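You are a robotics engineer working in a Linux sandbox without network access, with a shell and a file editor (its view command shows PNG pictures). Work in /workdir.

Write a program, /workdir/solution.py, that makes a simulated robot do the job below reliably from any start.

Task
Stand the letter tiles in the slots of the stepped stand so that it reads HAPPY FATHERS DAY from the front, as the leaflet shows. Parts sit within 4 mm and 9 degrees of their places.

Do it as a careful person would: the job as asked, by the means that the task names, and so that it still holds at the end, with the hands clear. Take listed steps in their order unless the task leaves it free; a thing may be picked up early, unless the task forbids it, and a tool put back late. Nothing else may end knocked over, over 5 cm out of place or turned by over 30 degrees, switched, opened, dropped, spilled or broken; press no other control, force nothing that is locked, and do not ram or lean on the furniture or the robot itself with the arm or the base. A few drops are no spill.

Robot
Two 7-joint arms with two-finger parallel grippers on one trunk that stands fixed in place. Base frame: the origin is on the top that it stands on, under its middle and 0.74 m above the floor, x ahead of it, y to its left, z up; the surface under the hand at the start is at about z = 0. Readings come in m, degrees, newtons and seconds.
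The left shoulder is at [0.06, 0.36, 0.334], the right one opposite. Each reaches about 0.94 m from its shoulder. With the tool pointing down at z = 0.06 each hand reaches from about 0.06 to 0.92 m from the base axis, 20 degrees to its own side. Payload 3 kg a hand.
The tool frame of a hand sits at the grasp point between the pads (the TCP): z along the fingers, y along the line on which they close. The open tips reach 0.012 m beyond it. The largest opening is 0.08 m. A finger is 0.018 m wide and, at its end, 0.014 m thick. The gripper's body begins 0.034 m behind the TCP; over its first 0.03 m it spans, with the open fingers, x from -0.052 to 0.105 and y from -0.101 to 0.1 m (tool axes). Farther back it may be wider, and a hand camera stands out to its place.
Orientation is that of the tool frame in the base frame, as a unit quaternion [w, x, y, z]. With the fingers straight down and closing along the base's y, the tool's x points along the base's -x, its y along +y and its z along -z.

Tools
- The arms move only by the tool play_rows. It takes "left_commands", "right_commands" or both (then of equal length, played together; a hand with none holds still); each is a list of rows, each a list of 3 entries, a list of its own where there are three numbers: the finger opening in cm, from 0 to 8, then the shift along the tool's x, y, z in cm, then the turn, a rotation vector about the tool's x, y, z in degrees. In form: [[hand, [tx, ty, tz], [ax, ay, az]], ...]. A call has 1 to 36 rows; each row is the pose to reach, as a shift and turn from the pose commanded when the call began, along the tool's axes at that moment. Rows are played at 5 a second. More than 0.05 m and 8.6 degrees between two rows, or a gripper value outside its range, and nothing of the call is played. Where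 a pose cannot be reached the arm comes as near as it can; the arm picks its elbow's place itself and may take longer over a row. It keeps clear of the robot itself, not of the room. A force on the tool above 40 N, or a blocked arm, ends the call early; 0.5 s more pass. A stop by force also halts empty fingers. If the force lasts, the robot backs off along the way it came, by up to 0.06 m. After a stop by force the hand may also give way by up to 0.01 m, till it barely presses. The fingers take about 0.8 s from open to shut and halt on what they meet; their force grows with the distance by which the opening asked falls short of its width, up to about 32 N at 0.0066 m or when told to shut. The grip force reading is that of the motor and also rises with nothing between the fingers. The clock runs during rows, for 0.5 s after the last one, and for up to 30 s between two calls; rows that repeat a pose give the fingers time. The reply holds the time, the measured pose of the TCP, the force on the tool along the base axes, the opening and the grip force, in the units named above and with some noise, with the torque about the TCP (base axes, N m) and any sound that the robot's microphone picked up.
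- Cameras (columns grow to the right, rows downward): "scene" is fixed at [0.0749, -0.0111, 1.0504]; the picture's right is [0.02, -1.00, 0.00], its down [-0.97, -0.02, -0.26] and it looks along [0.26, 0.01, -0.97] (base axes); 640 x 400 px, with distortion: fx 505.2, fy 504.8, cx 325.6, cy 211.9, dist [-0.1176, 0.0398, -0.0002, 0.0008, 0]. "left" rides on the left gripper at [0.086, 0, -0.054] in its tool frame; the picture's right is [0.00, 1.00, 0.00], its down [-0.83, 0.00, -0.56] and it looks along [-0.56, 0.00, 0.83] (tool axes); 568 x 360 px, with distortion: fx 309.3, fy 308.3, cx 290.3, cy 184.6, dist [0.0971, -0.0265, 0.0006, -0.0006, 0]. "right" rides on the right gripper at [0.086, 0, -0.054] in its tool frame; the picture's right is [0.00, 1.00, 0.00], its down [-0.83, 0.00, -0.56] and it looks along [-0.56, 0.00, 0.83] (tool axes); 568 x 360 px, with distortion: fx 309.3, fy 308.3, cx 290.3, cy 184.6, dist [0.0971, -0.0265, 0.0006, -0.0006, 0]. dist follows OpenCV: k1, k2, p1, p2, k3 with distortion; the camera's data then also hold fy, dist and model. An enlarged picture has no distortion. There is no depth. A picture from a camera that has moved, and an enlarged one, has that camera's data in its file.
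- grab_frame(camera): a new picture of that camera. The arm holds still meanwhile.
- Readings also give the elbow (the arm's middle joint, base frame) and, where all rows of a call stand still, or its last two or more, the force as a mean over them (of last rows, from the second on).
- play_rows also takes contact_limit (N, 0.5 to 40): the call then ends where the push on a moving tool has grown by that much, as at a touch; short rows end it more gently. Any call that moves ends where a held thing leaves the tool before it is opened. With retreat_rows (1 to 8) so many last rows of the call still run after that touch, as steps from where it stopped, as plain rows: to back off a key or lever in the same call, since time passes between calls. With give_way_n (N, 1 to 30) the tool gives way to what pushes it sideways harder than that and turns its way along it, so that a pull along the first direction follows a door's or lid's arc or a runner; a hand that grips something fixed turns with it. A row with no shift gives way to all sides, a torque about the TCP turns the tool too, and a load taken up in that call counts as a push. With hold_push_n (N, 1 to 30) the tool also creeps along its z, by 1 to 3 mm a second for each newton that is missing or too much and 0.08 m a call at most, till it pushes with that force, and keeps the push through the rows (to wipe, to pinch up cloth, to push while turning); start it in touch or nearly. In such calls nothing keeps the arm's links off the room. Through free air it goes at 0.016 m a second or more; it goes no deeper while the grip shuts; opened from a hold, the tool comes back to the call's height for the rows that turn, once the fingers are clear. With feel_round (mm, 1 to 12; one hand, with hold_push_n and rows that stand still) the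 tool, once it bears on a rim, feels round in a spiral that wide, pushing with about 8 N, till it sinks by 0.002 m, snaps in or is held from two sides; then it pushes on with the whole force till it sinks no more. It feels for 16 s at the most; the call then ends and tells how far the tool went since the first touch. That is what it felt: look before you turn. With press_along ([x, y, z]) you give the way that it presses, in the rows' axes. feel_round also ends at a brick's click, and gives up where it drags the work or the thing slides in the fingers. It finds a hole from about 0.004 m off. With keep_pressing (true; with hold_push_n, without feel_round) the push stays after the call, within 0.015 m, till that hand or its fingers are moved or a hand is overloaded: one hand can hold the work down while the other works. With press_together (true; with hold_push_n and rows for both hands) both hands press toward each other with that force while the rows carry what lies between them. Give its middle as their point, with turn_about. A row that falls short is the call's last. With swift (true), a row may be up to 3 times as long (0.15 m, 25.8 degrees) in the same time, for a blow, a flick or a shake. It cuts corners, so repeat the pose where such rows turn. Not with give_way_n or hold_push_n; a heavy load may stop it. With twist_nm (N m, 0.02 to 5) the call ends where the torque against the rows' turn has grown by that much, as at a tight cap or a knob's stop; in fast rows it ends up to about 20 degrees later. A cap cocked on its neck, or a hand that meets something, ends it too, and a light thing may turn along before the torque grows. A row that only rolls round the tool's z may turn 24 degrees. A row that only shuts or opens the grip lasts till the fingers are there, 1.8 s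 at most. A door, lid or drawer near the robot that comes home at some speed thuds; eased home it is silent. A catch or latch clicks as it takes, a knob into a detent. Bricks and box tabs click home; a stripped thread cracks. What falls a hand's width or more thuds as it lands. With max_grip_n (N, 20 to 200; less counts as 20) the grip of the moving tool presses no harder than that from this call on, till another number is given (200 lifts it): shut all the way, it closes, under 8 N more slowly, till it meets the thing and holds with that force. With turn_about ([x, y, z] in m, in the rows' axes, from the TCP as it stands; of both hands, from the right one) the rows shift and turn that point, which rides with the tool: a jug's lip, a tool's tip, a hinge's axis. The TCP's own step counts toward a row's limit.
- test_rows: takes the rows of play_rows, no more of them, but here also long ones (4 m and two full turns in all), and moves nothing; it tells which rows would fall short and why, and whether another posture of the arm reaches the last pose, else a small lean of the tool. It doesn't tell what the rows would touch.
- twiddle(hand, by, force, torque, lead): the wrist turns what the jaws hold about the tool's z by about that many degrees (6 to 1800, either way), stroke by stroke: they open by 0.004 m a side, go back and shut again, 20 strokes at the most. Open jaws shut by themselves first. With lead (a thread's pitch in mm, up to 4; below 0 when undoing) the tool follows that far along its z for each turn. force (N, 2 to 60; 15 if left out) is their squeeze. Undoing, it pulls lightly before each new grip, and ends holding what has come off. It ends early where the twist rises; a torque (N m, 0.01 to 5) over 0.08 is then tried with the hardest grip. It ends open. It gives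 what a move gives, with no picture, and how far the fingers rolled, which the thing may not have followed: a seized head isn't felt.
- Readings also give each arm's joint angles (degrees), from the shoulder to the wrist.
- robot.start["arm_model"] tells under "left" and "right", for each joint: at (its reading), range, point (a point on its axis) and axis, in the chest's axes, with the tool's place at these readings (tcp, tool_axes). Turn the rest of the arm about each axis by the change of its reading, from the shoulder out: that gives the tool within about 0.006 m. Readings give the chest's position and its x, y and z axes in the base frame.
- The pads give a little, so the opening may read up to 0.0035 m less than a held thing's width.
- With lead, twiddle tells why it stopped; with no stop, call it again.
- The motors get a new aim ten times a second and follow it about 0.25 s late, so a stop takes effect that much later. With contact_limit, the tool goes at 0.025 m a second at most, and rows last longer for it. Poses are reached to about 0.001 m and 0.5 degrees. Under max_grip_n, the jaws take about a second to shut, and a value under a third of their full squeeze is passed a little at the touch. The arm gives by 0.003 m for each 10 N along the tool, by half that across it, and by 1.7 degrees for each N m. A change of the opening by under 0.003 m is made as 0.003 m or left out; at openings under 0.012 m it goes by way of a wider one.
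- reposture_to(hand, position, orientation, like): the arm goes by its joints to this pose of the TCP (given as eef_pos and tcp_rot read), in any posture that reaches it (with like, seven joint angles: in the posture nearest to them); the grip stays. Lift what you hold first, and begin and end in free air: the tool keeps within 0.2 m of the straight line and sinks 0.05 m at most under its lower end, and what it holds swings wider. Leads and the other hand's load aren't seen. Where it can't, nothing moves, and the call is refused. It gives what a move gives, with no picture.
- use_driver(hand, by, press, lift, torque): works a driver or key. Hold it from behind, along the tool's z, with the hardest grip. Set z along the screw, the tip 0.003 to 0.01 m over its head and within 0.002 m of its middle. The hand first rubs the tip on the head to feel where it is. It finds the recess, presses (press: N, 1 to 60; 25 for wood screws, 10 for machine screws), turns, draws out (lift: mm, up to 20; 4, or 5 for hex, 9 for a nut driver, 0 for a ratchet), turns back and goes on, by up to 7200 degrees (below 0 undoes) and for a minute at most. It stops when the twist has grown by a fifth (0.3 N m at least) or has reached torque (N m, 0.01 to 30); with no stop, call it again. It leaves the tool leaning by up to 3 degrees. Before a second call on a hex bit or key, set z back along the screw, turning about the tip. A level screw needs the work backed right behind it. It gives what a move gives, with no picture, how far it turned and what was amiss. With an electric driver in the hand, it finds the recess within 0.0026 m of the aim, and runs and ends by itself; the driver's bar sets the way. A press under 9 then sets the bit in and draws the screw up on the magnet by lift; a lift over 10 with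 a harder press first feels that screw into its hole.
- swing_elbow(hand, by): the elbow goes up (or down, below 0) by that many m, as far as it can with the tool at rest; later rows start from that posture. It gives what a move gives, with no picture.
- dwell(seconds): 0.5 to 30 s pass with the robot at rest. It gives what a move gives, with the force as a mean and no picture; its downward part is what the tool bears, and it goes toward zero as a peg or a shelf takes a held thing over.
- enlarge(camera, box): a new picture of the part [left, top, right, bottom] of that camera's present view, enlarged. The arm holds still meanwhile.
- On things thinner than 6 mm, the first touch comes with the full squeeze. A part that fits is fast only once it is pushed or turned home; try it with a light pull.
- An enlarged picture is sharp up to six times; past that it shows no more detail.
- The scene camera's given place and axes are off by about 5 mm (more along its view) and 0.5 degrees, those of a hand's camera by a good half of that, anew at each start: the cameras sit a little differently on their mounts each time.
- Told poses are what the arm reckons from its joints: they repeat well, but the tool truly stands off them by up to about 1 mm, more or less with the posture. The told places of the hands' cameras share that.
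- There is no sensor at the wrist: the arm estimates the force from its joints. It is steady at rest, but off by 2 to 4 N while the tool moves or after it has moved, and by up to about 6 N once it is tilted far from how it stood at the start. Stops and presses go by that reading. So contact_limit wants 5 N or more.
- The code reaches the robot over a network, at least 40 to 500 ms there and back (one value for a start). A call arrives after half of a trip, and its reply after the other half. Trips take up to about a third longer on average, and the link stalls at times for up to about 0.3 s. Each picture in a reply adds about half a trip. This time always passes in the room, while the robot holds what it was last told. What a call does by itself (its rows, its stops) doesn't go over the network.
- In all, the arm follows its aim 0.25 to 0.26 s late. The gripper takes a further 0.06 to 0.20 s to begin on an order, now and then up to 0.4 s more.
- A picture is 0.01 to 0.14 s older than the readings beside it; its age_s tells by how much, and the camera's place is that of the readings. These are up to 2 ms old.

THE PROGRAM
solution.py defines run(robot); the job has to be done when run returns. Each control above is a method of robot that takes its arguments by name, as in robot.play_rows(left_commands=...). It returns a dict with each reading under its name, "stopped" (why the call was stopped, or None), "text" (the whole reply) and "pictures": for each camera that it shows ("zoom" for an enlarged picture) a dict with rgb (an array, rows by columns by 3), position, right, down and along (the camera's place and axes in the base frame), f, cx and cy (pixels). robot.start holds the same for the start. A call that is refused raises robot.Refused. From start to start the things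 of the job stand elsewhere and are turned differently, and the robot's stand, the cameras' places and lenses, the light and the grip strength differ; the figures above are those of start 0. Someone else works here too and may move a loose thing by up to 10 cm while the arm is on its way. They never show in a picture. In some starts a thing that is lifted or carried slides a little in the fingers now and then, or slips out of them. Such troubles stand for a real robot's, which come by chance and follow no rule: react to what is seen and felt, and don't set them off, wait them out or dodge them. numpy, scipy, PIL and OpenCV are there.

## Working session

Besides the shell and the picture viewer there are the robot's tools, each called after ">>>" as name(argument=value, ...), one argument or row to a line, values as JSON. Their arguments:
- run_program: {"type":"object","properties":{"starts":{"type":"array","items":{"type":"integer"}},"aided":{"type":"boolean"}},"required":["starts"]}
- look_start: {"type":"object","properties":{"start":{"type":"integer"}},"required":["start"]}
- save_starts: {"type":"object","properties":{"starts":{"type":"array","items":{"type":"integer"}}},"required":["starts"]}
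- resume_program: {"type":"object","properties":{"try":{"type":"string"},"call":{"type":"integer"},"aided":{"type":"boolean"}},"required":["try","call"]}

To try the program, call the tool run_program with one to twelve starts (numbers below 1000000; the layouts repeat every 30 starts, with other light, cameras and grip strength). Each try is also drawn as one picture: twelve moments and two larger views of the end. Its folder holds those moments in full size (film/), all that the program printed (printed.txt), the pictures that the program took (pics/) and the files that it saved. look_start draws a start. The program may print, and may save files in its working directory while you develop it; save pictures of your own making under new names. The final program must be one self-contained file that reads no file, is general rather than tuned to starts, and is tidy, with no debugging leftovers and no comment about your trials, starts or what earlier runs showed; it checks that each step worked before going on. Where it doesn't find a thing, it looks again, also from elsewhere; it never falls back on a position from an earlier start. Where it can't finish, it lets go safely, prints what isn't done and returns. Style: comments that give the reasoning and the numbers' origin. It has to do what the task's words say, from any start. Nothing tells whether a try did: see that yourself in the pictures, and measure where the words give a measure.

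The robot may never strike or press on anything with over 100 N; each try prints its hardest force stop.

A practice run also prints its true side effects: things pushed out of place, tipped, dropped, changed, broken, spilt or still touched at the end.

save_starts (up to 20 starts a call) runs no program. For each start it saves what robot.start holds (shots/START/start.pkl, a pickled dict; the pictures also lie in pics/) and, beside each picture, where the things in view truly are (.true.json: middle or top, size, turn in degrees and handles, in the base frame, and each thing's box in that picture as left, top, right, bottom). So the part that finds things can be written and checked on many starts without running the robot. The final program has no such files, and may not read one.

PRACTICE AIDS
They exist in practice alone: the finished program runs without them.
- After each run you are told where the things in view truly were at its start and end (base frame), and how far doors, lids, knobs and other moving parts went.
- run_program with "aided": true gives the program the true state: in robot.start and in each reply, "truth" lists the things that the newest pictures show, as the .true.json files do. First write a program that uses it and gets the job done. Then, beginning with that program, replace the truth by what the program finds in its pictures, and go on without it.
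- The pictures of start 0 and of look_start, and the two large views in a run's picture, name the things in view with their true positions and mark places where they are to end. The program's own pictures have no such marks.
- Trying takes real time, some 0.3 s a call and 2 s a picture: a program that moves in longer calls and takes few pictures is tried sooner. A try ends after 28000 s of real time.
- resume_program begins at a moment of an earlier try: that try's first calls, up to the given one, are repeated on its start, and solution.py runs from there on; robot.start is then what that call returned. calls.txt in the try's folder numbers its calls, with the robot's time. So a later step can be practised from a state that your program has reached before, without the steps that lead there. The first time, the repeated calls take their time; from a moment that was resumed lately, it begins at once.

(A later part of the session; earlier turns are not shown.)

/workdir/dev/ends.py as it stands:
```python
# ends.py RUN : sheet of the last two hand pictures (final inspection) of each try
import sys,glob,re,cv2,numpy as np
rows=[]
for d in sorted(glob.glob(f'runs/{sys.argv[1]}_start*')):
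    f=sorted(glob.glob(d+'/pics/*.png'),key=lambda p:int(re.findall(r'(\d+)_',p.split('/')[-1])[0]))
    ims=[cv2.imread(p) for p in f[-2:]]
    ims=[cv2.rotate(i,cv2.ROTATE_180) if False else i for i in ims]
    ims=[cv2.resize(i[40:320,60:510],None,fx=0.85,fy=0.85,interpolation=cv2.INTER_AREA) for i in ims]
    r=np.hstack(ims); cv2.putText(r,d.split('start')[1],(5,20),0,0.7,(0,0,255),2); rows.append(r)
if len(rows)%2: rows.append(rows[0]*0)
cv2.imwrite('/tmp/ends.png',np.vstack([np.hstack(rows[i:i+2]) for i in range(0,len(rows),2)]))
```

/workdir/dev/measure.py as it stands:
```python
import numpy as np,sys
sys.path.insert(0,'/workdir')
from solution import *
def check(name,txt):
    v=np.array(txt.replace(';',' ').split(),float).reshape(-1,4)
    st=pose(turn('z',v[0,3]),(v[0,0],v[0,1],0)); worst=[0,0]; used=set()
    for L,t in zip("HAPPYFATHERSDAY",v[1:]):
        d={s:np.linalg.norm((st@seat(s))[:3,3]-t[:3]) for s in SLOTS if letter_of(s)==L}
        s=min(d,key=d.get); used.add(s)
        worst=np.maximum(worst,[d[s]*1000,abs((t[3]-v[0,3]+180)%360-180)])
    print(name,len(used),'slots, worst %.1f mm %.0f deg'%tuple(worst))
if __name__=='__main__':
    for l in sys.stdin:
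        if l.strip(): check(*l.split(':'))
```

>>> run_program(
  starts=[210,211,212,213,214,215,216,217,218,219,220,221],
)

```text
start 210: the program ran to its end; ended at 951 s after 477 calls; force stops 0; side effects: none; picture: runs/032_start210/film.png
truly, at the start (base frame, m): letter stand middle [0.363, -0.005, 0.039], turned 83.0 degrees; letter tile middle [0.25, 0.218, 0.027], turned -90.0 degrees; letter tile middle [0.335, -0.301, 0.027], turned -90.0 degrees; letter tile middle [0.42, 0.311, 0.027], turned -90.0 degrees; letter tile middle [0.25, -0.27, 0.027], turned -90.0 degrees; letter tile middle [0.25, 0.28, 0.027], turned -90.0 degrees; letter tile middle [0.25, -0.208, 0.027], turned -90.0 degrees; letter tile middle [0.335, 0.218, 0.027], turned -90.0 degrees; letter tile middle [0.335, -0.239, 0.027], turned -90.0 degrees; letter tile middle [0.335, 0.28, 0.027], turned -90.0 degrees; letter tile middle [0.42, -0.239, 0.027], turned -90.0 degrees; letter tile middle [0.335, 0.342, 0.027], turned -90.0 degrees; letter tile middle [0.25, -0.332, 0.027], turned -90.0 degrees; letter tile middle [0.42, 0.249, 0.027], turned -90.0 degrees; letter tile middle [0.25, 0.342, 0.027], turned -90.0 degrees; letter tile middle [0.42, -0.301, 0.027], turned -90.0 degrees
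truly, at the end (base frame, m): letter stand middle [0.363, -0.004, 0.039], turned 82.0 degrees; letter tile middle [0.315, -0.079, 0.089], turned 82.0 degrees; letter tile middle [0.361, -0.084, 0.061], turned 82.0 degrees; letter tile middle [0.33, 0.04, 0.089], turned 83.0 degrees; letter tile middle [0.326, 0.001, 0.089], turned 82.0 degrees; letter tile middle [0.422, 0.029, 0.033], turned 82.0 degrees; letter tile middle [0.355, -0.125, 0.061], turned 83.0 degrees; letter tile middle [0.416, -0.011, 0.033], turned 82.0 degrees; letter tile middle [0.365, -0.045, 0.061], turned 82.0 degrees; letter tile middle [0.371, -0.006, 0.061], turned 83.0 degrees; letter tile middle [0.376, 0.034, 0.061], turned 82.0 degrees; letter tile middle [0.381, 0.073, 0.061], turned 83.0 degrees; letter tile middle [0.386, 0.114, 0.061], turned 83.0 degrees; letter tile middle [0.412, -0.051, 0.033], turned 83.0 degrees; letter tile middle [0.32, -0.04, 0.089], turned 82.0 degrees; letter tile middle [0.336, 0.079, 0.089], turned 83.0 degrees
The stand reads HAPPY FATHERS DAY

start 211: the program ran to its end; ended at 773 s after 455 calls; force stops 0; side effects: none; picture: runs/032_start211/film.png
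truly, at the start (base frame, m): letter stand middle [0.28, -0.012, 0.039], turned -8.0 degrees; letter tile middle [0.25, 0.218, 0.027], turned -90.0 degrees; letter tile middle [0.335, -0.301, 0.027], turned -90.0 degrees; letter tile middle [0.42, 0.311, 0.027], turned -90.0 degrees; letter tile middle [0.25, -0.27, 0.027], turned -90.0 degrees; letter tile middle [0.25, 0.28, 0.027], turned -90.0 degrees; letter tile middle [0.25, -0.208, 0.027], turned -90.0 degrees; letter tile middle [0.335, 0.218, 0.027], turned -90.0 degrees; letter tile middle [0.335, -0.239, 0.027], turned -90.0 degrees; letter tile middle [0.335, 0.28, 0.027], turned -90.0 degrees; letter tile middle [0.42, -0.239, 0.027], turned -90.0 degrees; letter tile middle [0.335, 0.342, 0.027], turned -90.0 degrees; letter tile middle [0.25, -0.332, 0.027], turned -90.0 degrees; letter tile middle [0.42, 0.249, 0.027], turned -90.0 degrees; letter tile middle [0.25, 0.342, 0.027], turned -90.0 degrees; letter tile middle [0.42, -0.301, 0.027], turned -90.0 degrees
truly, at the end (base frame, m): letter stand middle [0.28, -0.012, 0.039], turned -8.0 degrees; letter tile middle [0.279, -0.02, 0.061], turned -8.0 degrees; letter tile middle [0.272, -0.066, 0.033], turned -8.0 degrees; letter tile middle [0.324, 0.02, 0.089], turned -8.0 degrees; letter tile middle [0.285, 0.025, 0.089], turned -8.0 degrees; letter tile middle [0.312, -0.071, 0.033], turned -8.0 degrees; letter tile middle [0.16, -0.003, 0.061], turned -8.0 degrees; letter tile middle [0.199, -0.009, 0.061], turned -8.0 degrees; letter tile middle [0.238, -0.015, 0.061], turned -8.0 degrees; letter tile middle [0.206, 0.037, 0.089], turned -8.0 degrees; letter tile middle [0.318, -0.026, 0.061], turned -8.0 degrees; letter tile middle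 [0.357, -0.032, 0.061], turned -8.0 degrees; letter tile middle [0.398, -0.038, 0.061], turned -8.0 degrees; letter tile middle [0.232, -0.06, 0.033], turned -9.0 degrees; letter tile middle [0.245, 0.032, 0.089], turned -9.0 degrees; letter tile middle [0.365, 0.014, 0.089], turned -8.0 degrees
The stand reads HAPPY FATHERS DAY

start 212: the program ran to its end; ended at 1334 s after 657 calls; force stops 0; side effects: none; picture: runs/032_start212/film.png
truly, at the start (base frame, m): letter stand middle [0.339, 0.02, 0.039], turned 70.0 degrees; letter tile middle [0.25, 0.218, 0.027], turned -90.0 degrees; letter tile middle [0.335, -0.301, 0.027], turned -90.0 degrees; letter tile middle [0.42, 0.311, 0.027], turned -90.0 degrees; letter tile middle [0.25, -0.27, 0.027], turned -90.0 degrees; letter tile middle [0.25, 0.28, 0.027], turned -90.0 degrees; letter tile middle [0.25, -0.208, 0.027], turned -90.0 degrees; letter tile middle [0.335, 0.218, 0.027], turned -90.0 degrees; letter tile middle [0.335, -0.239, 0.027], turned -90.0 degrees; letter tile middle [0.335, 0.28, 0.027], turned -90.0 degrees; letter tile middle [0.42, -0.239, 0.027], turned -90.0 degrees; letter tile middle [0.335, 0.342, 0.027], turned -90.0 degrees; letter tile middle [0.25, -0.332, 0.027], turned -90.0 degrees; letter tile middle [0.42, 0.249, 0.027], turned -90.0 degrees; letter tile middle [0.25, 0.342, 0.027], turned -90.0 degrees; letter tile middle [0.42, -0.301, 0.027], turned -90.0 degrees
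truly, at the end (base frame, m): letter stand middle [0.339, 0.02, 0.039], turned 70.0 degrees; letter tile middle [0.346, 0.018, 0.061], turned 70.0 degrees; letter tile middle [0.389, 0.001, 0.033], turned 70.0 degrees; letter tile middle [0.316, 0.071, 0.089], turned 70.0 degrees; letter tile middle [0.303, 0.033, 0.089], turned 70.0 degrees; letter tile middle [0.403, 0.039, 0.033], turned 70.0 degrees; letter tile middle [0.305, -0.095, 0.061], turned 70.0 degrees; letter tile middle [0.319, -0.057, 0.061], turned 70.0 degrees; letter tile middle [0.333, -0.02, 0.061], turned 70.0 degrees; letter tile middle [0.275, -0.041, 0.089], turned 70.0 degrees; letter tile middle [0.36, 0.055, 0.061], turned 70.0 degrees; letter tile middle [0.373, 0.092, 0.061], turned 70.0 degrees; letter tile middle [0.388, 0.13, 0.061], turned 70.0 degrees; letter tile middle [0.376, -0.035, 0.033], turned 70.0 degrees; letter tile middle [0.289, -0.004, 0.089], turned 70.0 degrees; letter tile middle [0.33, 0.109, 0.089], turned 70.0 degrees
FATHERS, letter 3: the tile left the fingers
The stand reads HAPPY FATHERS DAY

start 213: the program ran to its end; ended at 913 s after 512 calls; force stops 0; side effects: none; picture: runs/032_start213/film.png
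truly, at the start (base frame, m): letter stand middle [0.332, -0.095, 0.039], turned 120.0 degrees; letter tile middle [0.25, 0.118, 0.027], turned -90.0 degrees; letter tile middle [0.335, -0.401, 0.027], turned -90.0 degrees; letter tile middle [0.42, 0.211, 0.027], turned -90.0 degrees; letter tile middle [0.25, -0.37, 0.027], turned -90.0 degrees; letter tile middle [0.25, 0.18, 0.027], turned -90.0 degrees; letter tile middle [0.25, -0.308, 0.027], turned -90.0 degrees; letter tile middle [0.335, 0.118, 0.027], turned -90.0 degrees; letter tile middle [0.335, -0.339, 0.027], turned -90.0 degrees; letter tile middle [0.335, 0.18, 0.027], turned -90.0 degrees; letter tile middle [0.42, -0.339, 0.027], turned -90.0 degrees; letter tile middle [0.335, 0.242, 0.027], turned -90.0 degrees; letter tile middle [0.25, -0.432, 0.027], turned -90.0 degrees; letter tile middle [0.42, 0.149, 0.027], turned -90.0 degrees; letter tile middle [0.25, 0.242, 0.027], turned -90.0 degrees; letter tile middle [0.42, -0.401, 0.027], turned -90.0 degrees
truly, at the end (base frame, m): letter stand middle [0.332, -0.095, 0.039], turned 120.0 degrees; letter tile middle [0.34, -0.183, 0.089], turned 120.0 degrees; letter tile middle [0.379, -0.068, 0.033], turned 120.0 degrees; letter tile middle [0.279, -0.079, 0.089], turned 120.0 degrees; letter tile middle [0.299, -0.114, 0.089], turned 120.0 degrees; letter tile middle [0.358, -0.033, 0.033], turned 120.0 degrees; letter tile middle [0.4, -0.194, 0.061], turned 121.0 degrees; letter tile middle [0.38, -0.16, 0.061], turned 120.0 degrees; letter tile middle [0.359, -0.125, 0.061], turned 120.0 degrees; letter tile middle [0.339, -0.091, 0.061], turned 121.0 degrees; letter tile middle [0.319, -0.057, 0.061], turned 120.0 degrees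; letter tile middle [0.299, -0.022, 0.061], turned 120.0 degrees; letter tile middle [0.278, 0.012, 0.061], turned 120.0 degrees; letter tile middle [0.399, -0.103, 0.033], turned 120.0 degrees; letter tile middle [0.32, -0.148, 0.089], turned 120.0 degrees; letter tile middle [0.259, -0.045, 0.089], turned 120.0 degrees
FATHERS, letter 7: the S needs another grip
The stand reads HAPPY FATHERS DAY

start 214: the program ran to its end; ended at 834 s after 430 calls; force stops 0; side effects: none; picture: runs/032_start214/film.png
truly, at the start (base frame, m): letter stand middle [0.311, 0.06, 0.039], turned -103.0 degrees; letter tile middle [0.25, 0.268, 0.027], turned -90.0 degrees; letter tile middle [0.335, -0.251, 0.027], turned -90.0 degrees; letter tile middle [0.42, 0.361, 0.027], turned -90.0 degrees; letter tile middle [0.25, -0.22, 0.027], turned -90.0 degrees; letter tile middle [0.25, 0.33, 0.027], turned -90.0 degrees; letter tile middle [0.25, -0.158, 0.027], turned -90.0 degrees; letter tile middle [0.335, 0.268, 0.027], turned -90.0 degrees; letter tile middle [0.335, -0.189, 0.027], turned -90.0 degrees; letter tile middle [0.335, 0.33, 0.027], turned -90.0 degrees; letter tile middle [0.42, -0.189, 0.027], turned -90.0 degrees; letter tile middle [0.335, 0.392, 0.027], turned -90.0 degrees; letter tile middle [0.25, -0.282, 0.027], turned -90.0 degrees; letter tile middle [0.42, 0.299, 0.027], turned -90.0 degrees; letter tile middle [0.25, 0.392, 0.027], turned -90.0 degrees; letter tile middle [0.42, -0.251, 0.027], turned -90.0 degrees
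truly, at the end (base frame, m): letter stand middle [0.311, 0.06, 0.039], turned -103.0 degrees; letter tile middle [0.366, 0.129, 0.089], turned -103.0 degrees; letter tile middle [0.321, 0.14, 0.061], turned -103.0 degrees; letter tile middle [0.348, 0.052, 0.089], turned -103.0 degrees; letter tile middle [0.339, 0.013, 0.089], turned -103.0 degrees; letter tile middle [0.329, -0.026, 0.089], turned -103.0 degrees; letter tile middle [0.33, 0.179, 0.061], turned -103.0 degrees; letter tile middle [0.258, 0.072, 0.033], turned -102.0 degrees; letter tile middle [0.311, 0.1, 0.061], turned -103.0 degrees; letter tile middle [0.303, 0.061, 0.061], turned -103.0 degrees; letter tile middle [0.294, 0.022, 0.061], turned -103.0 degrees; letter tile middle [0.285, -0.016, 0.061], turned -103.0 degrees; letter tile middle [0.276, -0.056, 0.061], turned -103.0 degrees; letter tile middle [0.267, 0.111, 0.033], turned -103.0 degrees; letter tile middle [0.356, 0.09, 0.089], turned -103.0 degrees; letter tile middle [0.249, 0.033, 0.033], turned -103.0 degrees
The stand reads HAPPY FATHERS DAY

start 215: the program ran to its end; ended at 779 s after 462 calls; force stops 0; side effects: none; picture: runs/032_start215/film.png
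truly, at the start (base frame, m): letter stand middle [0.304, -0.059, 0.039], turned -17.0 degrees; letter tile middle [0.25, 0.168, 0.027], turned -90.0 degrees; letter tile middle [0.335, -0.351, 0.027], turned -90.0 degrees; letter tile middle [0.42, 0.261, 0.027], turned -90.0 degrees; letter tile middle [0.25, -0.32, 0.027], turned -90.0 degrees; letter tile middle [0.25, 0.23, 0.027], turned -90.0 degrees; letter tile middle [0.25, -0.258, 0.027], turned -90.0 degrees; letter tile middle [0.335, 0.168, 0.027], turned -90.0 degrees; letter tile middle [0.335, -0.289, 0.027], turned -90.0 degrees; letter tile middle [0.335, 0.23, 0.027], turned -90.0 degrees; letter tile middle [0.42, -0.289, 0.027], turned -90.0 degrees; letter tile middle [0.335, 0.292, 0.027], turned -90.0 degrees; letter tile middle [0.25, -0.382, 0.027], turned -90.0 degrees; letter tile middle [0.42, 0.199, 0.027], turned -90.0 degrees; letter tile middle [0.25, 0.292, 0.027], turned -90.0 degrees; letter tile middle [0.42, -0.351, 0.027], turned -90.0 degrees
truly, at the end (base frame, m): letter stand middle [0.304, -0.059, 0.039], turned -17.0 degrees; letter tile middle [0.239, 0.0, 0.089], turned -16.0 degrees; letter tile middle [0.289, -0.111, 0.033], turned -17.0 degrees; letter tile middle [0.353, -0.035, 0.089], turned -17.0 degrees; letter tile middle [0.316, -0.023, 0.089], turned -17.0 degrees; letter tile middle [0.327, -0.123, 0.033], turned -17.0 degrees; letter tile middle [0.188, -0.033, 0.061], turned -17.0 degrees; letter tile middle [0.225, -0.044, 0.061], turned -17.0 degrees; letter tile middle [0.264, -0.055, 0.061], turned -17.0 degrees; letter tile middle [0.302, -0.067, 0.061], turned -17.0 degrees; letter tile middle [0.34, -0.079, 0.061], turned -17.0 degrees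; letter tile middle [0.378, -0.09, 0.061], turned -17.0 degrees; letter tile middle [0.417, -0.102, 0.061], turned -17.0 degrees; letter tile middle [0.25, -0.099, 0.033], turned -17.0 degrees; letter tile middle [0.277, -0.011, 0.089], turned -17.0 degrees; letter tile middle [0.393, -0.046, 0.089], turned -17.0 degrees
The stand reads HAPPY FATHERS DAY

start 216: the program ran to its end; ended at 941 s after 491 calls; force stops 0; side effects: none; picture: runs/032_start216/film.png
truly, at the start (base frame, m): letter stand middle [0.305, -0.089, 0.039], turned -77.0 degrees; letter tile middle [0.25, 0.118, 0.027], turned -90.0 degrees; letter tile middle [0.335, -0.401, 0.027], turned -90.0 degrees; letter tile middle [0.42, 0.211, 0.027], turned -90.0 degrees; letter tile middle [0.25, -0.37, 0.027], turned -90.0 degrees; letter tile middle [0.25, 0.18, 0.027], turned -90.0 degrees; letter tile middle [0.25, -0.308, 0.027], turned -90.0 degrees; letter tile middle [0.335, 0.118, 0.027], turned -90.0 degrees; letter tile middle [0.335, -0.339, 0.027], turned -90.0 degrees; letter tile middle [0.335, 0.18, 0.027], turned -90.0 degrees; letter tile middle [0.42, -0.339, 0.027], turned -90.0 degrees; letter tile middle [0.335, 0.242, 0.027], turned -90.0 degrees; letter tile middle [0.25, -0.432, 0.027], turned -90.0 degrees; letter tile middle [0.42, 0.149, 0.027], turned -90.0 degrees; letter tile middle [0.25, 0.242, 0.027], turned -90.0 degrees; letter tile middle [0.42, -0.401, 0.027], turned -90.0 degrees
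truly, at the end (base frame, m): letter stand middle [0.305, -0.089, 0.039], turned -77.0 degrees; letter tile middle [0.323, -0.002, 0.089], turned -77.0 degrees; letter tile middle [0.332, -0.041, 0.089], turned -77.0 degrees; letter tile middle [0.351, -0.119, 0.089], turned -77.0 degrees; letter tile middle [0.341, -0.08, 0.089], turned -77.0 degrees; letter tile middle [0.261, -0.139, 0.033], turned -77.0 degrees; letter tile middle [0.269, 0.027, 0.061], turned -77.0 degrees; letter tile middle [0.252, -0.101, 0.033], turned -77.0 degrees; letter tile middle [0.288, -0.051, 0.061], turned -77.0 degrees; letter tile middle [0.296, -0.091, 0.061], turned -77.0 degrees; letter tile middle [0.306, -0.129, 0.061], turned -77.0 degrees; letter tile middle [0.315, -0.169, 0.061], turned -77.0 degrees; letter tile middle [0.324, -0.207, 0.061], turned -77.0 degrees; letter tile middle [0.243, -0.062, 0.033], turned -77.0 degrees; letter tile middle [0.279, -0.012, 0.061], turned -77.0 degrees; letter tile middle [0.36, -0.158, 0.089], turned -77.0 degrees
The stand reads HAPPY FATHERS DAY

start 217: the program ran to its end; ended at 739 s after 459 calls; force stops 0; side effects: none; picture: runs/032_start217/film.png
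truly, at the start (base frame, m): letter stand middle [0.273, -0.03, 0.039], turned -161.0 degrees; letter tile middle [0.25, 0.218, 0.027], turned -90.0 degrees; letter tile middle [0.335, -0.301, 0.027], turned -90.0 degrees; letter tile middle [0.42, 0.311, 0.027], turned -90.0 degrees; letter tile middle [0.25, -0.27, 0.027], turned -90.0 degrees; letter tile middle [0.25, 0.28, 0.027], turned -90.0 degrees; letter tile middle [0.25, -0.208, 0.027], turned -90.0 degrees; letter tile middle [0.335, 0.218, 0.027], turned -90.0 degrees; letter tile middle [0.335, -0.239, 0.027], turned -90.0 degrees; letter tile middle [0.335, 0.28, 0.027], turned -90.0 degrees; letter tile middle [0.42, -0.239, 0.027], turned -90.0 degrees; letter tile middle [0.335, 0.342, 0.027], turned -90.0 degrees; letter tile middle [0.25, -0.332, 0.027], turned -90.0 degrees; letter tile middle [0.42, 0.249, 0.027], turned -90.0 degrees; letter tile middle [0.25, 0.342, 0.027], turned -90.0 degrees; letter tile middle [0.42, -0.301, 0.027], turned -90.0 degrees
truly, at the end (base frame, m): letter stand middle [0.273, -0.03, 0.039], turned -161.0 degrees; letter tile middle [0.271, -0.022, 0.061], turned -161.0 degrees; letter tile middle [0.346, 0.004, 0.061], turned -161.0 degrees; letter tile middle [0.286, -0.066, 0.089], turned -161.0 degrees; letter tile middle [0.248, -0.078, 0.089], turned -160.0 degrees; letter tile middle [0.211, -0.091, 0.089], turned -160.0 degrees; letter tile middle [0.384, 0.017, 0.061], turned -160.0 degrees; letter tile middle [0.255, 0.021, 0.033], turned -161.0 degrees; letter tile middle [0.309, -0.009, 0.061], turned -161.0 degrees; letter tile middle [0.361, -0.04, 0.089], turned -161.0 degrees; letter tile middle [0.233, -0.035, 0.061], turned -161.0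 degrees; letter tile middle [0.196, -0.048, 0.061], turned -161.0 degrees; letter tile middle [0.158, -0.061, 0.061], turned -161.0 degrees; letter tile middle [0.293, 0.034, 0.033], turned -161.0 degrees; letter tile middle [0.324, -0.053, 0.089], turned -161.0 degrees; letter tile middle [0.218, 0.009, 0.033], turned -160.0 degrees
The stand reads HAPPY FATHERS DAY

start 218: the program ran to its end; ended at 809 s after 472 calls; force stops 0; side effects: none; picture: runs/032_start218/film.png
truly, at the start (base frame, m): letter stand middle [0.341, 0.032, 0.039], turned -54.0 degrees; letter tile middle [0.25, 0.268, 0.027], turned -90.0 degrees; letter tile middle [0.335, -0.251, 0.027], turned -90.0 degrees; letter tile middle [0.42, 0.361, 0.027], turned -90.0 degrees; letter tile middle [0.25, -0.22, 0.027], turned -90.0 degrees; letter tile middle [0.25, 0.33, 0.027], turned -90.0 degrees; letter tile middle [0.25, -0.158, 0.027], turned -90.0 degrees; letter tile middle [0.335, 0.268, 0.027], turned -90.0 degrees; letter tile middle [0.335, -0.189, 0.027], turned -90.0 degrees; letter tile middle [0.335, 0.33, 0.027], turned -90.0 degrees; letter tile middle [0.42, -0.189, 0.027], turned -90.0 degrees; letter tile middle [0.335, 0.392, 0.027], turned -90.0 degrees; letter tile middle [0.25, -0.282, 0.027], turned -90.0 degrees; letter tile middle [0.42, 0.299, 0.027], turned -90.0 degrees; letter tile middle [0.25, 0.392, 0.027], turned -90.0 degrees; letter tile middle [0.42, -0.251, 0.027], turned -90.0 degrees
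truly, at the end (base frame, m): letter stand middle [0.341, 0.032, 0.039], turned -54.0 degrees; letter tile middle [0.325, 0.12, 0.089], turned -54.0 degrees; letter tile middle [0.288, 0.092, 0.061], turned -54.0 degrees; letter tile middle [0.372, 0.054, 0.089], turned -54.0 degrees; letter tile middle [0.395, 0.022, 0.089], turned -54.0 degrees; letter tile middle [0.418, -0.011, 0.089], turned -54.0 degrees; letter tile middle [0.265, 0.125, 0.061], turned -55.0 degrees; letter tile middle [0.297, 0.001, 0.033], turned -54.0 degrees; letter tile middle [0.311, 0.06, 0.061], turned -53.0 degrees; letter tile middle [0.334, 0.027, 0.061], turned -54.0 degrees; letter tile middle [0.358, -0.005, 0.061], turned -54.0 degrees; letter tile middle [0.381, -0.037, 0.061], turned -54.0 degrees; letter tile middle [0.404, -0.07, 0.061], turned -54.0 degrees; letter tile middle [0.274, 0.033, 0.033], turned -54.0 degrees; letter tile middle [0.349, 0.086, 0.089], turned -54.0 degrees; letter tile middle [0.321, -0.032, 0.033], turned -54.0 degrees
The stand reads HAPPY FATHERS DAY

start 219: the program ran to its end; ended at 1084 s after 583 calls; force stops 0; side effects: none; picture: runs/032_start219/film.png
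truly, at the start (base frame, m): letter stand middle [0.305, 0.037, 0.039], turned -159.0 degrees; letter tile middle [0.25, 0.218, 0.027], turned -90.0 degrees; letter tile middle [0.335, -0.301, 0.027], turned -90.0 degrees; letter tile middle [0.42, 0.311, 0.027], turned -90.0 degrees; letter tile middle [0.25, -0.27, 0.027], turned -90.0 degrees; letter tile middle [0.25, 0.28, 0.027], turned -90.0 degrees; letter tile middle [0.25, -0.208, 0.027], turned -90.0 degrees; letter tile middle [0.335, 0.218, 0.027], turned -90.0 degrees; letter tile middle [0.335, -0.239, 0.027], turned -90.0 degrees; letter tile middle [0.335, 0.28, 0.027], turned -90.0 degrees; letter tile middle [0.42, -0.239, 0.027], turned -90.0 degrees; letter tile middle [0.335, 0.342, 0.027], turned -90.0 degrees; letter tile middle [0.25, -0.332, 0.027], turned -90.0 degrees; letter tile middle [0.42, 0.249, 0.027], turned -90.0 degrees; letter tile middle [0.25, 0.342, 0.027], turned -90.0 degrees; letter tile middle [0.42, -0.301, 0.027], turned -90.0 degrees
truly, at the end (base frame, m): letter stand middle [0.305, 0.036, 0.039], turned -158.0 degrees; letter tile middle [0.302, 0.043, 0.061], turned -159.0 degrees; letter tile middle [0.286, 0.086, 0.033], turned -158.0 degrees; letter tile middle [0.319, 0.001, 0.089], turned -159.0 degrees; letter tile middle [0.282, -0.014, 0.089], turned -159.0 degrees; letter tile middle [0.245, -0.028, 0.089], turned -159.0 degrees; letter tile middle [0.414, 0.088, 0.061], turned -158.0 degrees; letter tile middle [0.377, 0.072, 0.061], turned -159.0 degrees; letter tile middle [0.34, 0.058, 0.061], turned -159.0 degrees; letter tile middle [0.394, 0.03, 0.089], turned -158.0 degrees; letter tile middle [0.265, 0.029, 0.061], turned -158.0 degrees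; letter tile middle [0.228, 0.014, 0.061], turned -158.0 degrees; letter tile middle [0.191, 0.0, 0.061], turned -159.0 degrees; letter tile middle [0.323, 0.101, 0.033], turned -159.0 degrees; letter tile middle [0.356, 0.015, 0.089], turned -158.0 degrees; letter tile middle [0.248, 0.071, 0.033], turned -158.0 degrees
The stand reads HAPPY FATHERS DAY

start 220: the program ran to its end; ended at 788 s after 449 calls; force stops 0; side effects: none; picture: runs/032_start220/film.png
truly, at the start (base frame, m): letter stand middle [0.344, 0.009, 0.039], turned -81.0 degrees; letter tile middle [0.25, 0.218, 0.027], turned -90.0 degrees; letter tile middle [0.335, -0.301, 0.027], turned -90.0 degrees; letter tile middle [0.42, 0.311, 0.027], turned -90.0 degrees; letter tile middle [0.25, -0.27, 0.027], turned -90.0 degrees; letter tile middle [0.25, 0.28, 0.027], turned -90.0 degrees; letter tile middle [0.25, -0.208, 0.027], turned -90.0 degrees; letter tile middle [0.335, 0.218, 0.027], turned -90.0 degrees; letter tile middle [0.335, -0.239, 0.027], turned -90.0 degrees; letter tile middle [0.335, 0.28, 0.027], turned -90.0 degrees; letter tile middle [0.42, -0.239, 0.027], turned -90.0 degrees; letter tile middle [0.335, 0.342, 0.027], turned -90.0 degrees; letter tile middle [0.25, -0.332, 0.027], turned -90.0 degrees; letter tile middle [0.42, 0.249, 0.027], turned -90.0 degrees; letter tile middle [0.25, 0.342, 0.027], turned -90.0 degrees; letter tile middle [0.42, -0.301, 0.027], turned -90.0 degrees
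truly, at the end (base frame, m): letter stand middle [0.344, 0.009, 0.039], turned -81.0 degrees; letter tile middle [0.369, 0.094, 0.089], turned -81.0 degrees; letter tile middle [0.323, 0.087, 0.061], turned -80.0 degrees; letter tile middle [0.388, -0.024, 0.089], turned -81.0 degrees; letter tile middle [0.382, 0.015, 0.089], turned -81.0 degrees; letter tile middle [0.395, -0.063, 0.089], turned -81.0 degrees; letter tile middle [0.317, 0.126, 0.061], turned -81.0 degrees; letter tile middle [0.291, 0.0, 0.033], turned -81.0 degrees; letter tile middle [0.33, 0.048, 0.061], turned -81.0 degrees; letter tile middle [0.336, 0.008, 0.061], turned -81.0 degrees; letter tile middle [0.343, -0.031, 0.061], turned -82.0 degrees; letter tile middle [0.349, -0.071, 0.061], turned -81.0 degrees; letter tile middle [0.355, -0.11, 0.061], turned -80.0 degrees; letter tile middle [0.285, 0.04, 0.033], turned -80.0 degrees; letter tile middle [0.375, 0.055, 0.089], turned -80.0 degrees; letter tile middle [0.297, -0.039, 0.033], turned -81.0 degrees
The stand reads HAPPY FATHERS DAY

start 221: the program ran to its end; ended at 971 s after 535 calls; force stops 0; side effects: none; picture: runs/032_start221/film.png
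truly, at the start (base frame, m): letter stand middle [0.27, 0.034, 0.039], turned 18.0 degrees; letter tile middle [0.2, 0.268, 0.027], turned -90.0 degrees; letter tile middle [0.285, -0.251, 0.027], turned -90.0 degrees; letter tile middle [0.37, 0.361, 0.027], turned -90.0 degrees; letter tile middle [0.2, -0.22, 0.027], turned -90.0 degrees; letter tile middle [0.2, 0.33, 0.027], turned -90.0 degrees; letter tile middle [0.2, -0.158, 0.027], turned -90.0 degrees; letter tile middle [0.285, 0.268, 0.027], turned -90.0 degrees; letter tile middle [0.285, -0.189, 0.027], turned -90.0 degrees; letter tile middle [0.285, 0.33, 0.027], turned -90.0 degrees; letter tile middle [0.37, -0.189, 0.027], turned -90.0 degrees; letter tile middle [0.285, 0.392, 0.027], turned -90.0 degrees; letter tile middle [0.2, -0.282, 0.027], turned -90.0 degrees; letter tile middle [0.37, 0.299, 0.027], turned -90.0 degrees; letter tile middle [0.2, 0.392, 0.027], turned -90.0 degrees; letter tile middle [0.37, -0.251, 0.027], turned -90.0 degrees
truly, at the end (base frame, m): letter stand middle [0.27, 0.034, 0.039], turned 18.0 degrees; letter tile middle [0.182, 0.044, 0.089], turned 18.0 degrees; letter tile middle [0.22, 0.057, 0.089], turned 18.0 degrees; letter tile middle [0.297, 0.082, 0.089], turned 18.0 degrees; letter tile middle [0.259, 0.07, 0.089], turned 19.0 degrees; letter tile middle [0.335, 0.095, 0.089], turned 19.0 degrees; letter tile middle [0.159, -0.012, 0.061], turned 18.0 degrees; letter tile middle [0.197, 0.001, 0.061], turned 18.0 degrees; letter tile middle [0.235, 0.014, 0.061], turned 19.0 degrees; letter tile middle [0.273, 0.026, 0.061], turned 18.0 degrees; letter tile middle [0.311, 0.039, 0.061], turned 18.0 degrees; letter tile middle [0.349,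 0.051, 0.061], turned 18.0 degrees; letter tile middle [0.386, 0.064, 0.061], turned 18.0 degrees; letter tile middle [0.249, -0.03, 0.033], turned 18.0 degrees; letter tile middle [0.287, -0.017, 0.033], turned 18.0 degrees; letter tile middle [0.325, -0.005, 0.033], turned 18.0 degrees
The stand reads HAPPY FATHERS DAY
```

```bash
cd /workdir && python dev/ends.py 032 && python dev/measure.py <<'E'
210: .363 -.004 .039 82; .315 -.079 .089 82; .361 -.084 .061 82; .33 .04 .089 83; .326 .001 .089 82; .422 .029 .033 82; .355 -.125 .061 83; .416 -.011 .033 82; .365 -.045 .061 82; .371 -.006 .061 83; .376 .034 .061 82; .381 .073 .061 83; .386 .114 .061 83; .412 -.051 .033 83; .32 -.04 .089 82; .336 .079 .089 83
211: .28 -.012 .039 -8; .279 -.02 .061 -8; .272 -.066 .033 -8; .324 .02 .089 -8; .285 .025 .089 -8; .312 -.071 .033 -8; .16 -.003 .061 -8; .199 -.009 .061 -8; .238 -.015 .061 -8; .206 .037 .089 -8; .318 -.026 .061 -8; .357 -.032 .061 -8; .398 -.038 .061 -8; .232 -.06 .033 -9; .245 .032 .089 -9; .365 .014 .089 -8
212: .339 .02 .039 70; .346 .018 .061 70; .389 .001 .033 70; .316 .071 .089 70; .303 .033 .089 70; .403 .039 .033 70; .305 -.095 .061 70; .319 -.057 .061 70; .333 -.02 .061 70; .275 -.041 .089 70; .36 .055 .061 70; .373 .092 .061 70; .388 .13 .061 70; .376 -.035 .033 70; .289 -.004 .089 70; .33 .109 .089 70
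213: .332 -.095 .039 120; .34 -.183 .089 120; .379 -.068 .033 120; .279 -.079 .089 120; .299 -.114 .089 120; .358 -.033 .033 120; .4 -.194 .061 121; .38 -.16 .061 120; .359 -.125 .061 120; .339 -.091 .061 121; .319 -.057 .061 120; .299 -.022 .061 120; .278 .012 .061 120; .399 -.103 .033 120; .32 -.148 .089 120; .259 -.045 .089 120
214: .311 .06 .039 -103; .366 .129 .089 -103; .321 .14 .061 -103; .348 .052 .089 -103; .339 .013 .089 -103; .329 -.026 .089 -103; .33 .179 .061 -103; .258 .072 .033 -102; .311 .1 .061 -103; .303 .061 .061 -103; .294 .022 .061 -103; .285 -.016 .061 -103; .276 -.056 .061 -103; .267 .111 .033 -103; .356 .09 .089 -103; .249 .033 .033 -103
215: .304 -.059 .039 -17; .239 0 .089 -16; .289 -.111 .033 -17; .353 -.035 .089 -17; .316 -.023 .089 -17; .327 -.123 .033 -17; .188 -.033 .061 -17; .225 -.044 .061 -17; .264 -.055 .061 -17; .302 -.067 .061 -17; .34 -.079 .061 -17; .378 -.09 .061 -17; .417 -.102 .061 -17; .25 -.099 .033 -17; .277 -.011 .089 -17; .393 -.046 .089 -17
216: .305 -.089 .039 -77; .323 -.002 .089 -77; .332 -.041 .089 -77; .351 -.119 .089 -77; .341 -.08 .089 -77; .261 -.139 .033 -77; .269 .027 .061 -77; .252 -.101 .033 -77; .288 -.051 .061 -77; .296 -.091 .061 -77; .306 -.129 .061 -77; .315 -.169 .061 -77; .324 -.207 .061 -77; .243 -.062 .033 -77; .279 -.012 .061 -77; .36 -.158 .089 -77
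217: .273 -.03 .039 -161; .271 -.022 .061 -161; .346 .004 .061 -161; .286 -.066 .089 -161; .248 -.078 .089 -160; .211 -.091 .089 -160; .384 .017 .061 -160; .255 .021 .033 -161; .309 -.009 .061 -161; .361 -.04 .089 -161; .233 -.035 .061 -161; .196 -.048 .061 -161; .158 -.061 .061 -161; .293 .034 .033 -161; .324 -.053 .089 -161; .218 .009 .033 -160
218: .341 .032 .039 -54; .325 .12 .089 -54; .288 .092 .061 -54; .372 .054 .089 -54; .395 .022 .089 -54; .418 -.011 .089 -54; .265 .125 .061 -55; .297 .001 .033 -54; .311 .06 .061 -53; .334 .027 .061 -54; .358 -.005 .061 -54; .381 -.037 .061 -54; .404 -.07 .061 -54; .274 .033 .033 -54; .349 .086 .089 -54; .321 -.032 .033 -54
219: .305 .036 .039 -158; .302 .043 .061 -159; .286 .086 .033 -158; .319 .001 .089 -159; .282 -.014 .089 -159; .245 -.028 .089 -159; .414 .088 .061 -158; .377 .072 .061 -159; .34 .058 .061 -159; .394 .03 .089 -158; .265 .029 .061 -158; .228 .014 .061 -158; .191 0 .061 -159; .323 .101 .033 -159; .356 .015 .089 -158; .248 .071 .033 -158
220: .344 .009 .039 -81; .369 .094 .089 -81; .323 .087 .061 -80; .388 -.024 .089 -81; .382 .015 .089 -81; .395 -.063 .089 -81; .317 .126 .061 -81; .291 0 .033 -81; .33 .048 .061 -81; .336 .008 .061 -81; .343 -.031 .061 -82; .349 -.071 .061 -81; .355 -.11 .061 -80; .285 .04 .033 -80; .375 .055 .089 -80; .297 -.039 .033 -81
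221: .27 .034 .039 18; .182 .044 .089 18; .22 .057 .089 18; .297 .082 .089 18; .259 .07 .089 19; .335 .095 .089 19; .159 -.012 .061 18; .197 .001 .061 18; .235 .014 .061 19; .273 .026 .061 18; .311 .039 .061 18; .349 .051 .061 18; .386 .064 .061 18; .249 -.03 .033 18; .287 -.017 .033 18; .325 -.005 .033 18
E
rm -rf __pycache__; for d in runs/032_*; do echo $d $(ls $d/pics/*.png | wc -l) $(tail -3 $d/calls.txt | head -1); done
```

```text
210 15 slots, worst 1.7 mm 1 deg
211 15 slots, worst 1.5 mm 1 deg
212 15 slots, worst 1.5 mm 0 deg
213 15 slots, worst 1.4 mm 1 deg
214 15 slots, worst 1.4 mm 1 deg
215 15 slots, worst 1.8 mm 1 deg
216 15 slots, worst 1.5 mm 0 deg
217 15 slots, worst 1.6 mm 1 deg
218 15 slots, worst 1.2 mm 1 deg
219 15 slots, worst 1.6 mm 1 deg
220 15 slots, worst 1.4 mm 1 deg
221 15 slots, worst 1.5 mm 1 deg
runs/032_start210 82 475 948.3 s play_rows
runs/032_start211 84 453 769.8 s reposture_to
runs/032_start212 114 655 1330.4 s reposture_to
runs/032_start213 85 510 909.9 s play_rows
runs/032_start214 83 428 830.7 s play_rows
runs/032_start215 84 460 776.7 s play_rows
runs/032_start216 88 489 936.5 s reposture_to
runs/032_start217 85 457 736.0 s play_rows
runs/032_start218 87 470 805.7 s play_rows
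runs/032_start219 111 581 1081.1 s reposture_to
runs/032_start220 84 447 785.0 s play_rows
runs/032_start221 94 533 967.7 s play_rows
```

View /tmp/ends.png

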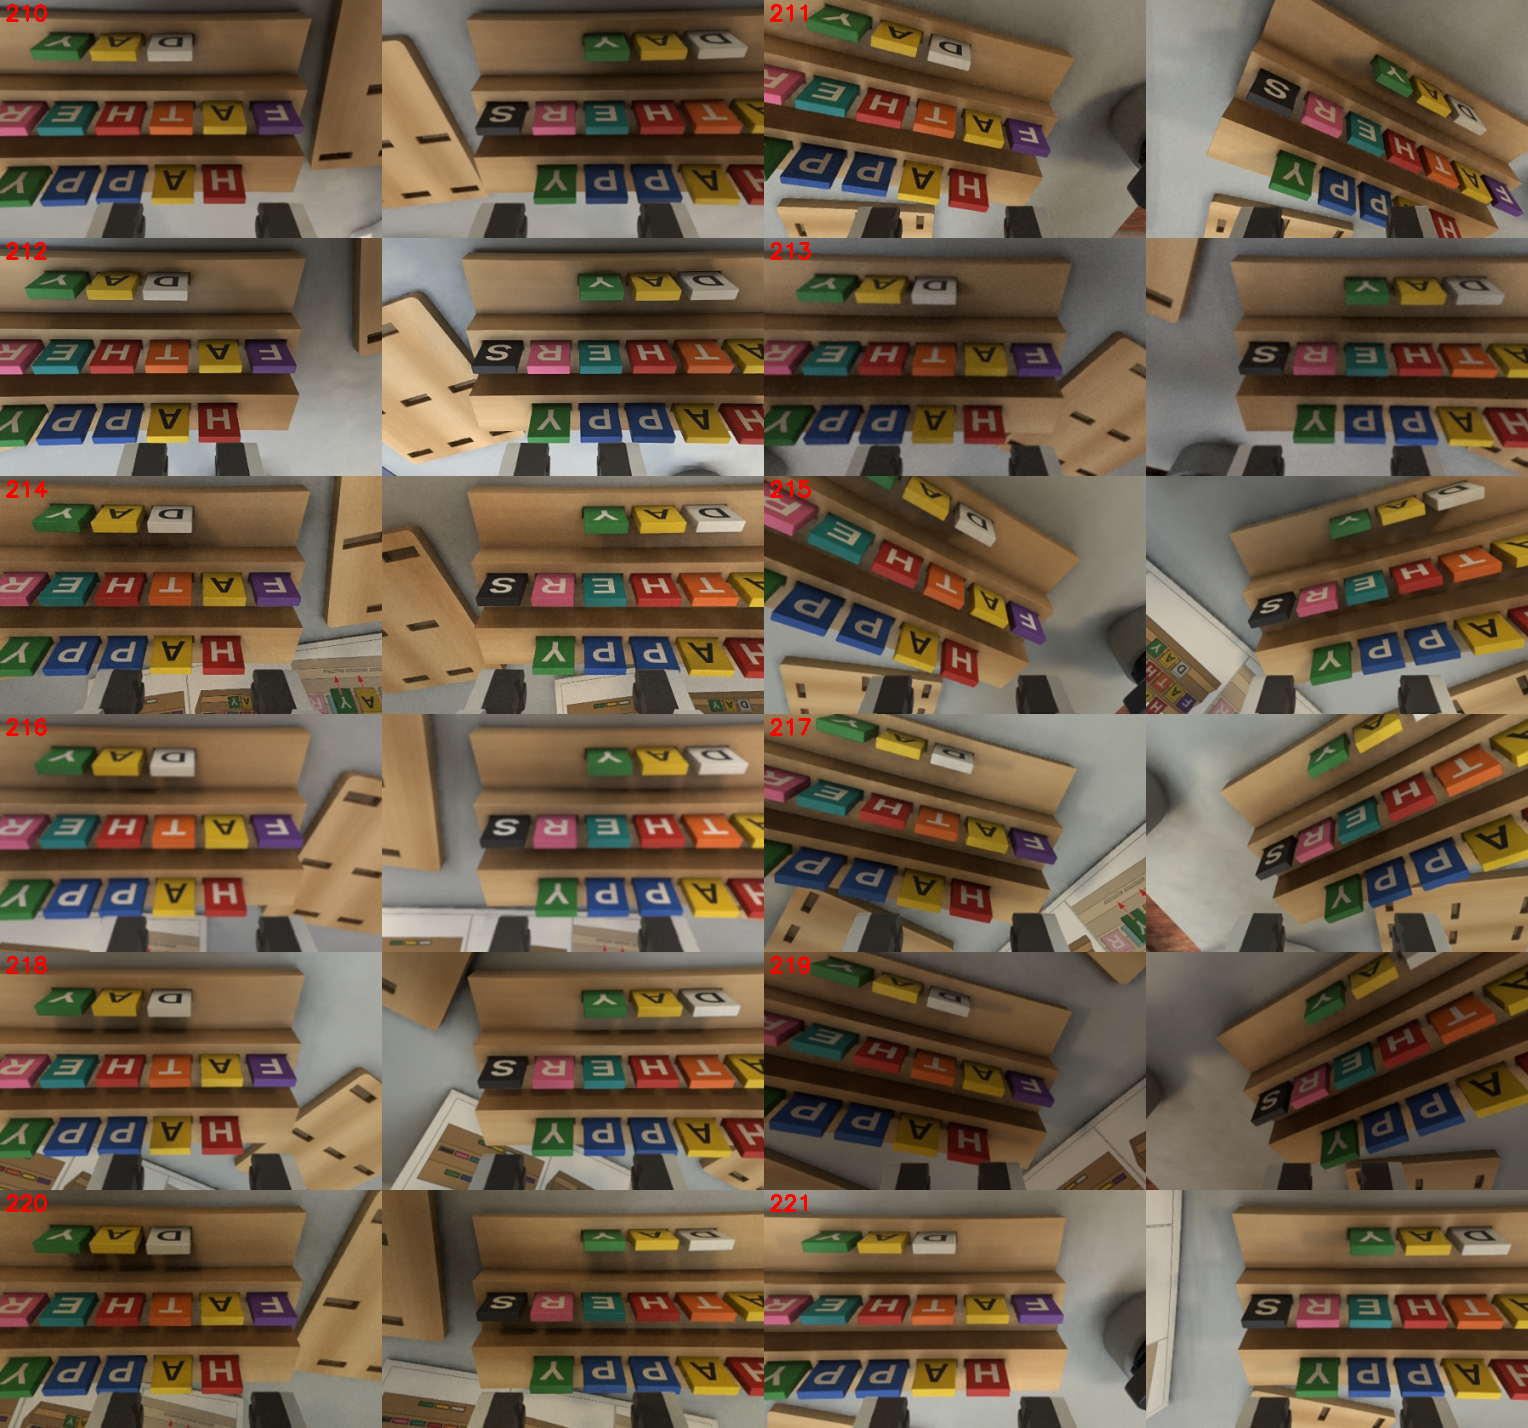

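```bash
cd /workdir && cat > dev/contact.py <<'E'
# contact.py DIR from to [cols]: contact sheet of a try's pictures
import sys,glob,re,cv2,numpy as np
f=sorted(glob.glob(f'runs/{sys.argv[1]}/pics/*.png'),key=lambda p:int(re.findall(r'(\d+)_',p.split('/')[-1])[0]))[int(sys.argv[2]):int(sys.argv[3])]
C=int(sys.argv[4]) if len(sys.argv)>4 else 4; W=1520//C
ims=[]
for p in f:
    i=cv2.resize(cv2.imread(p),(W,W*360//568),interpolation=cv2.INTER_AREA); cv2.putText(i,p.split('/')[-1][:5],(3,14),0,0.45,(0,0,255),1); ims.append(i)
while len(ims)%C: ims.append(ims[0]*0)
cv2.imwrite('/tmp/c.png',np.vstack([np.hstack(ims[i:i+C]) for i in range(0,len(ims),C)]))
E
python dev/contact.py 032_start219 19 111 9; cp /tmp/c.png /tmp/c219.png;  python dev/contact.py 032_start212 40 88 7; cp /tmp/c.png /tmp/c212.png
```

```text
(no output)
```

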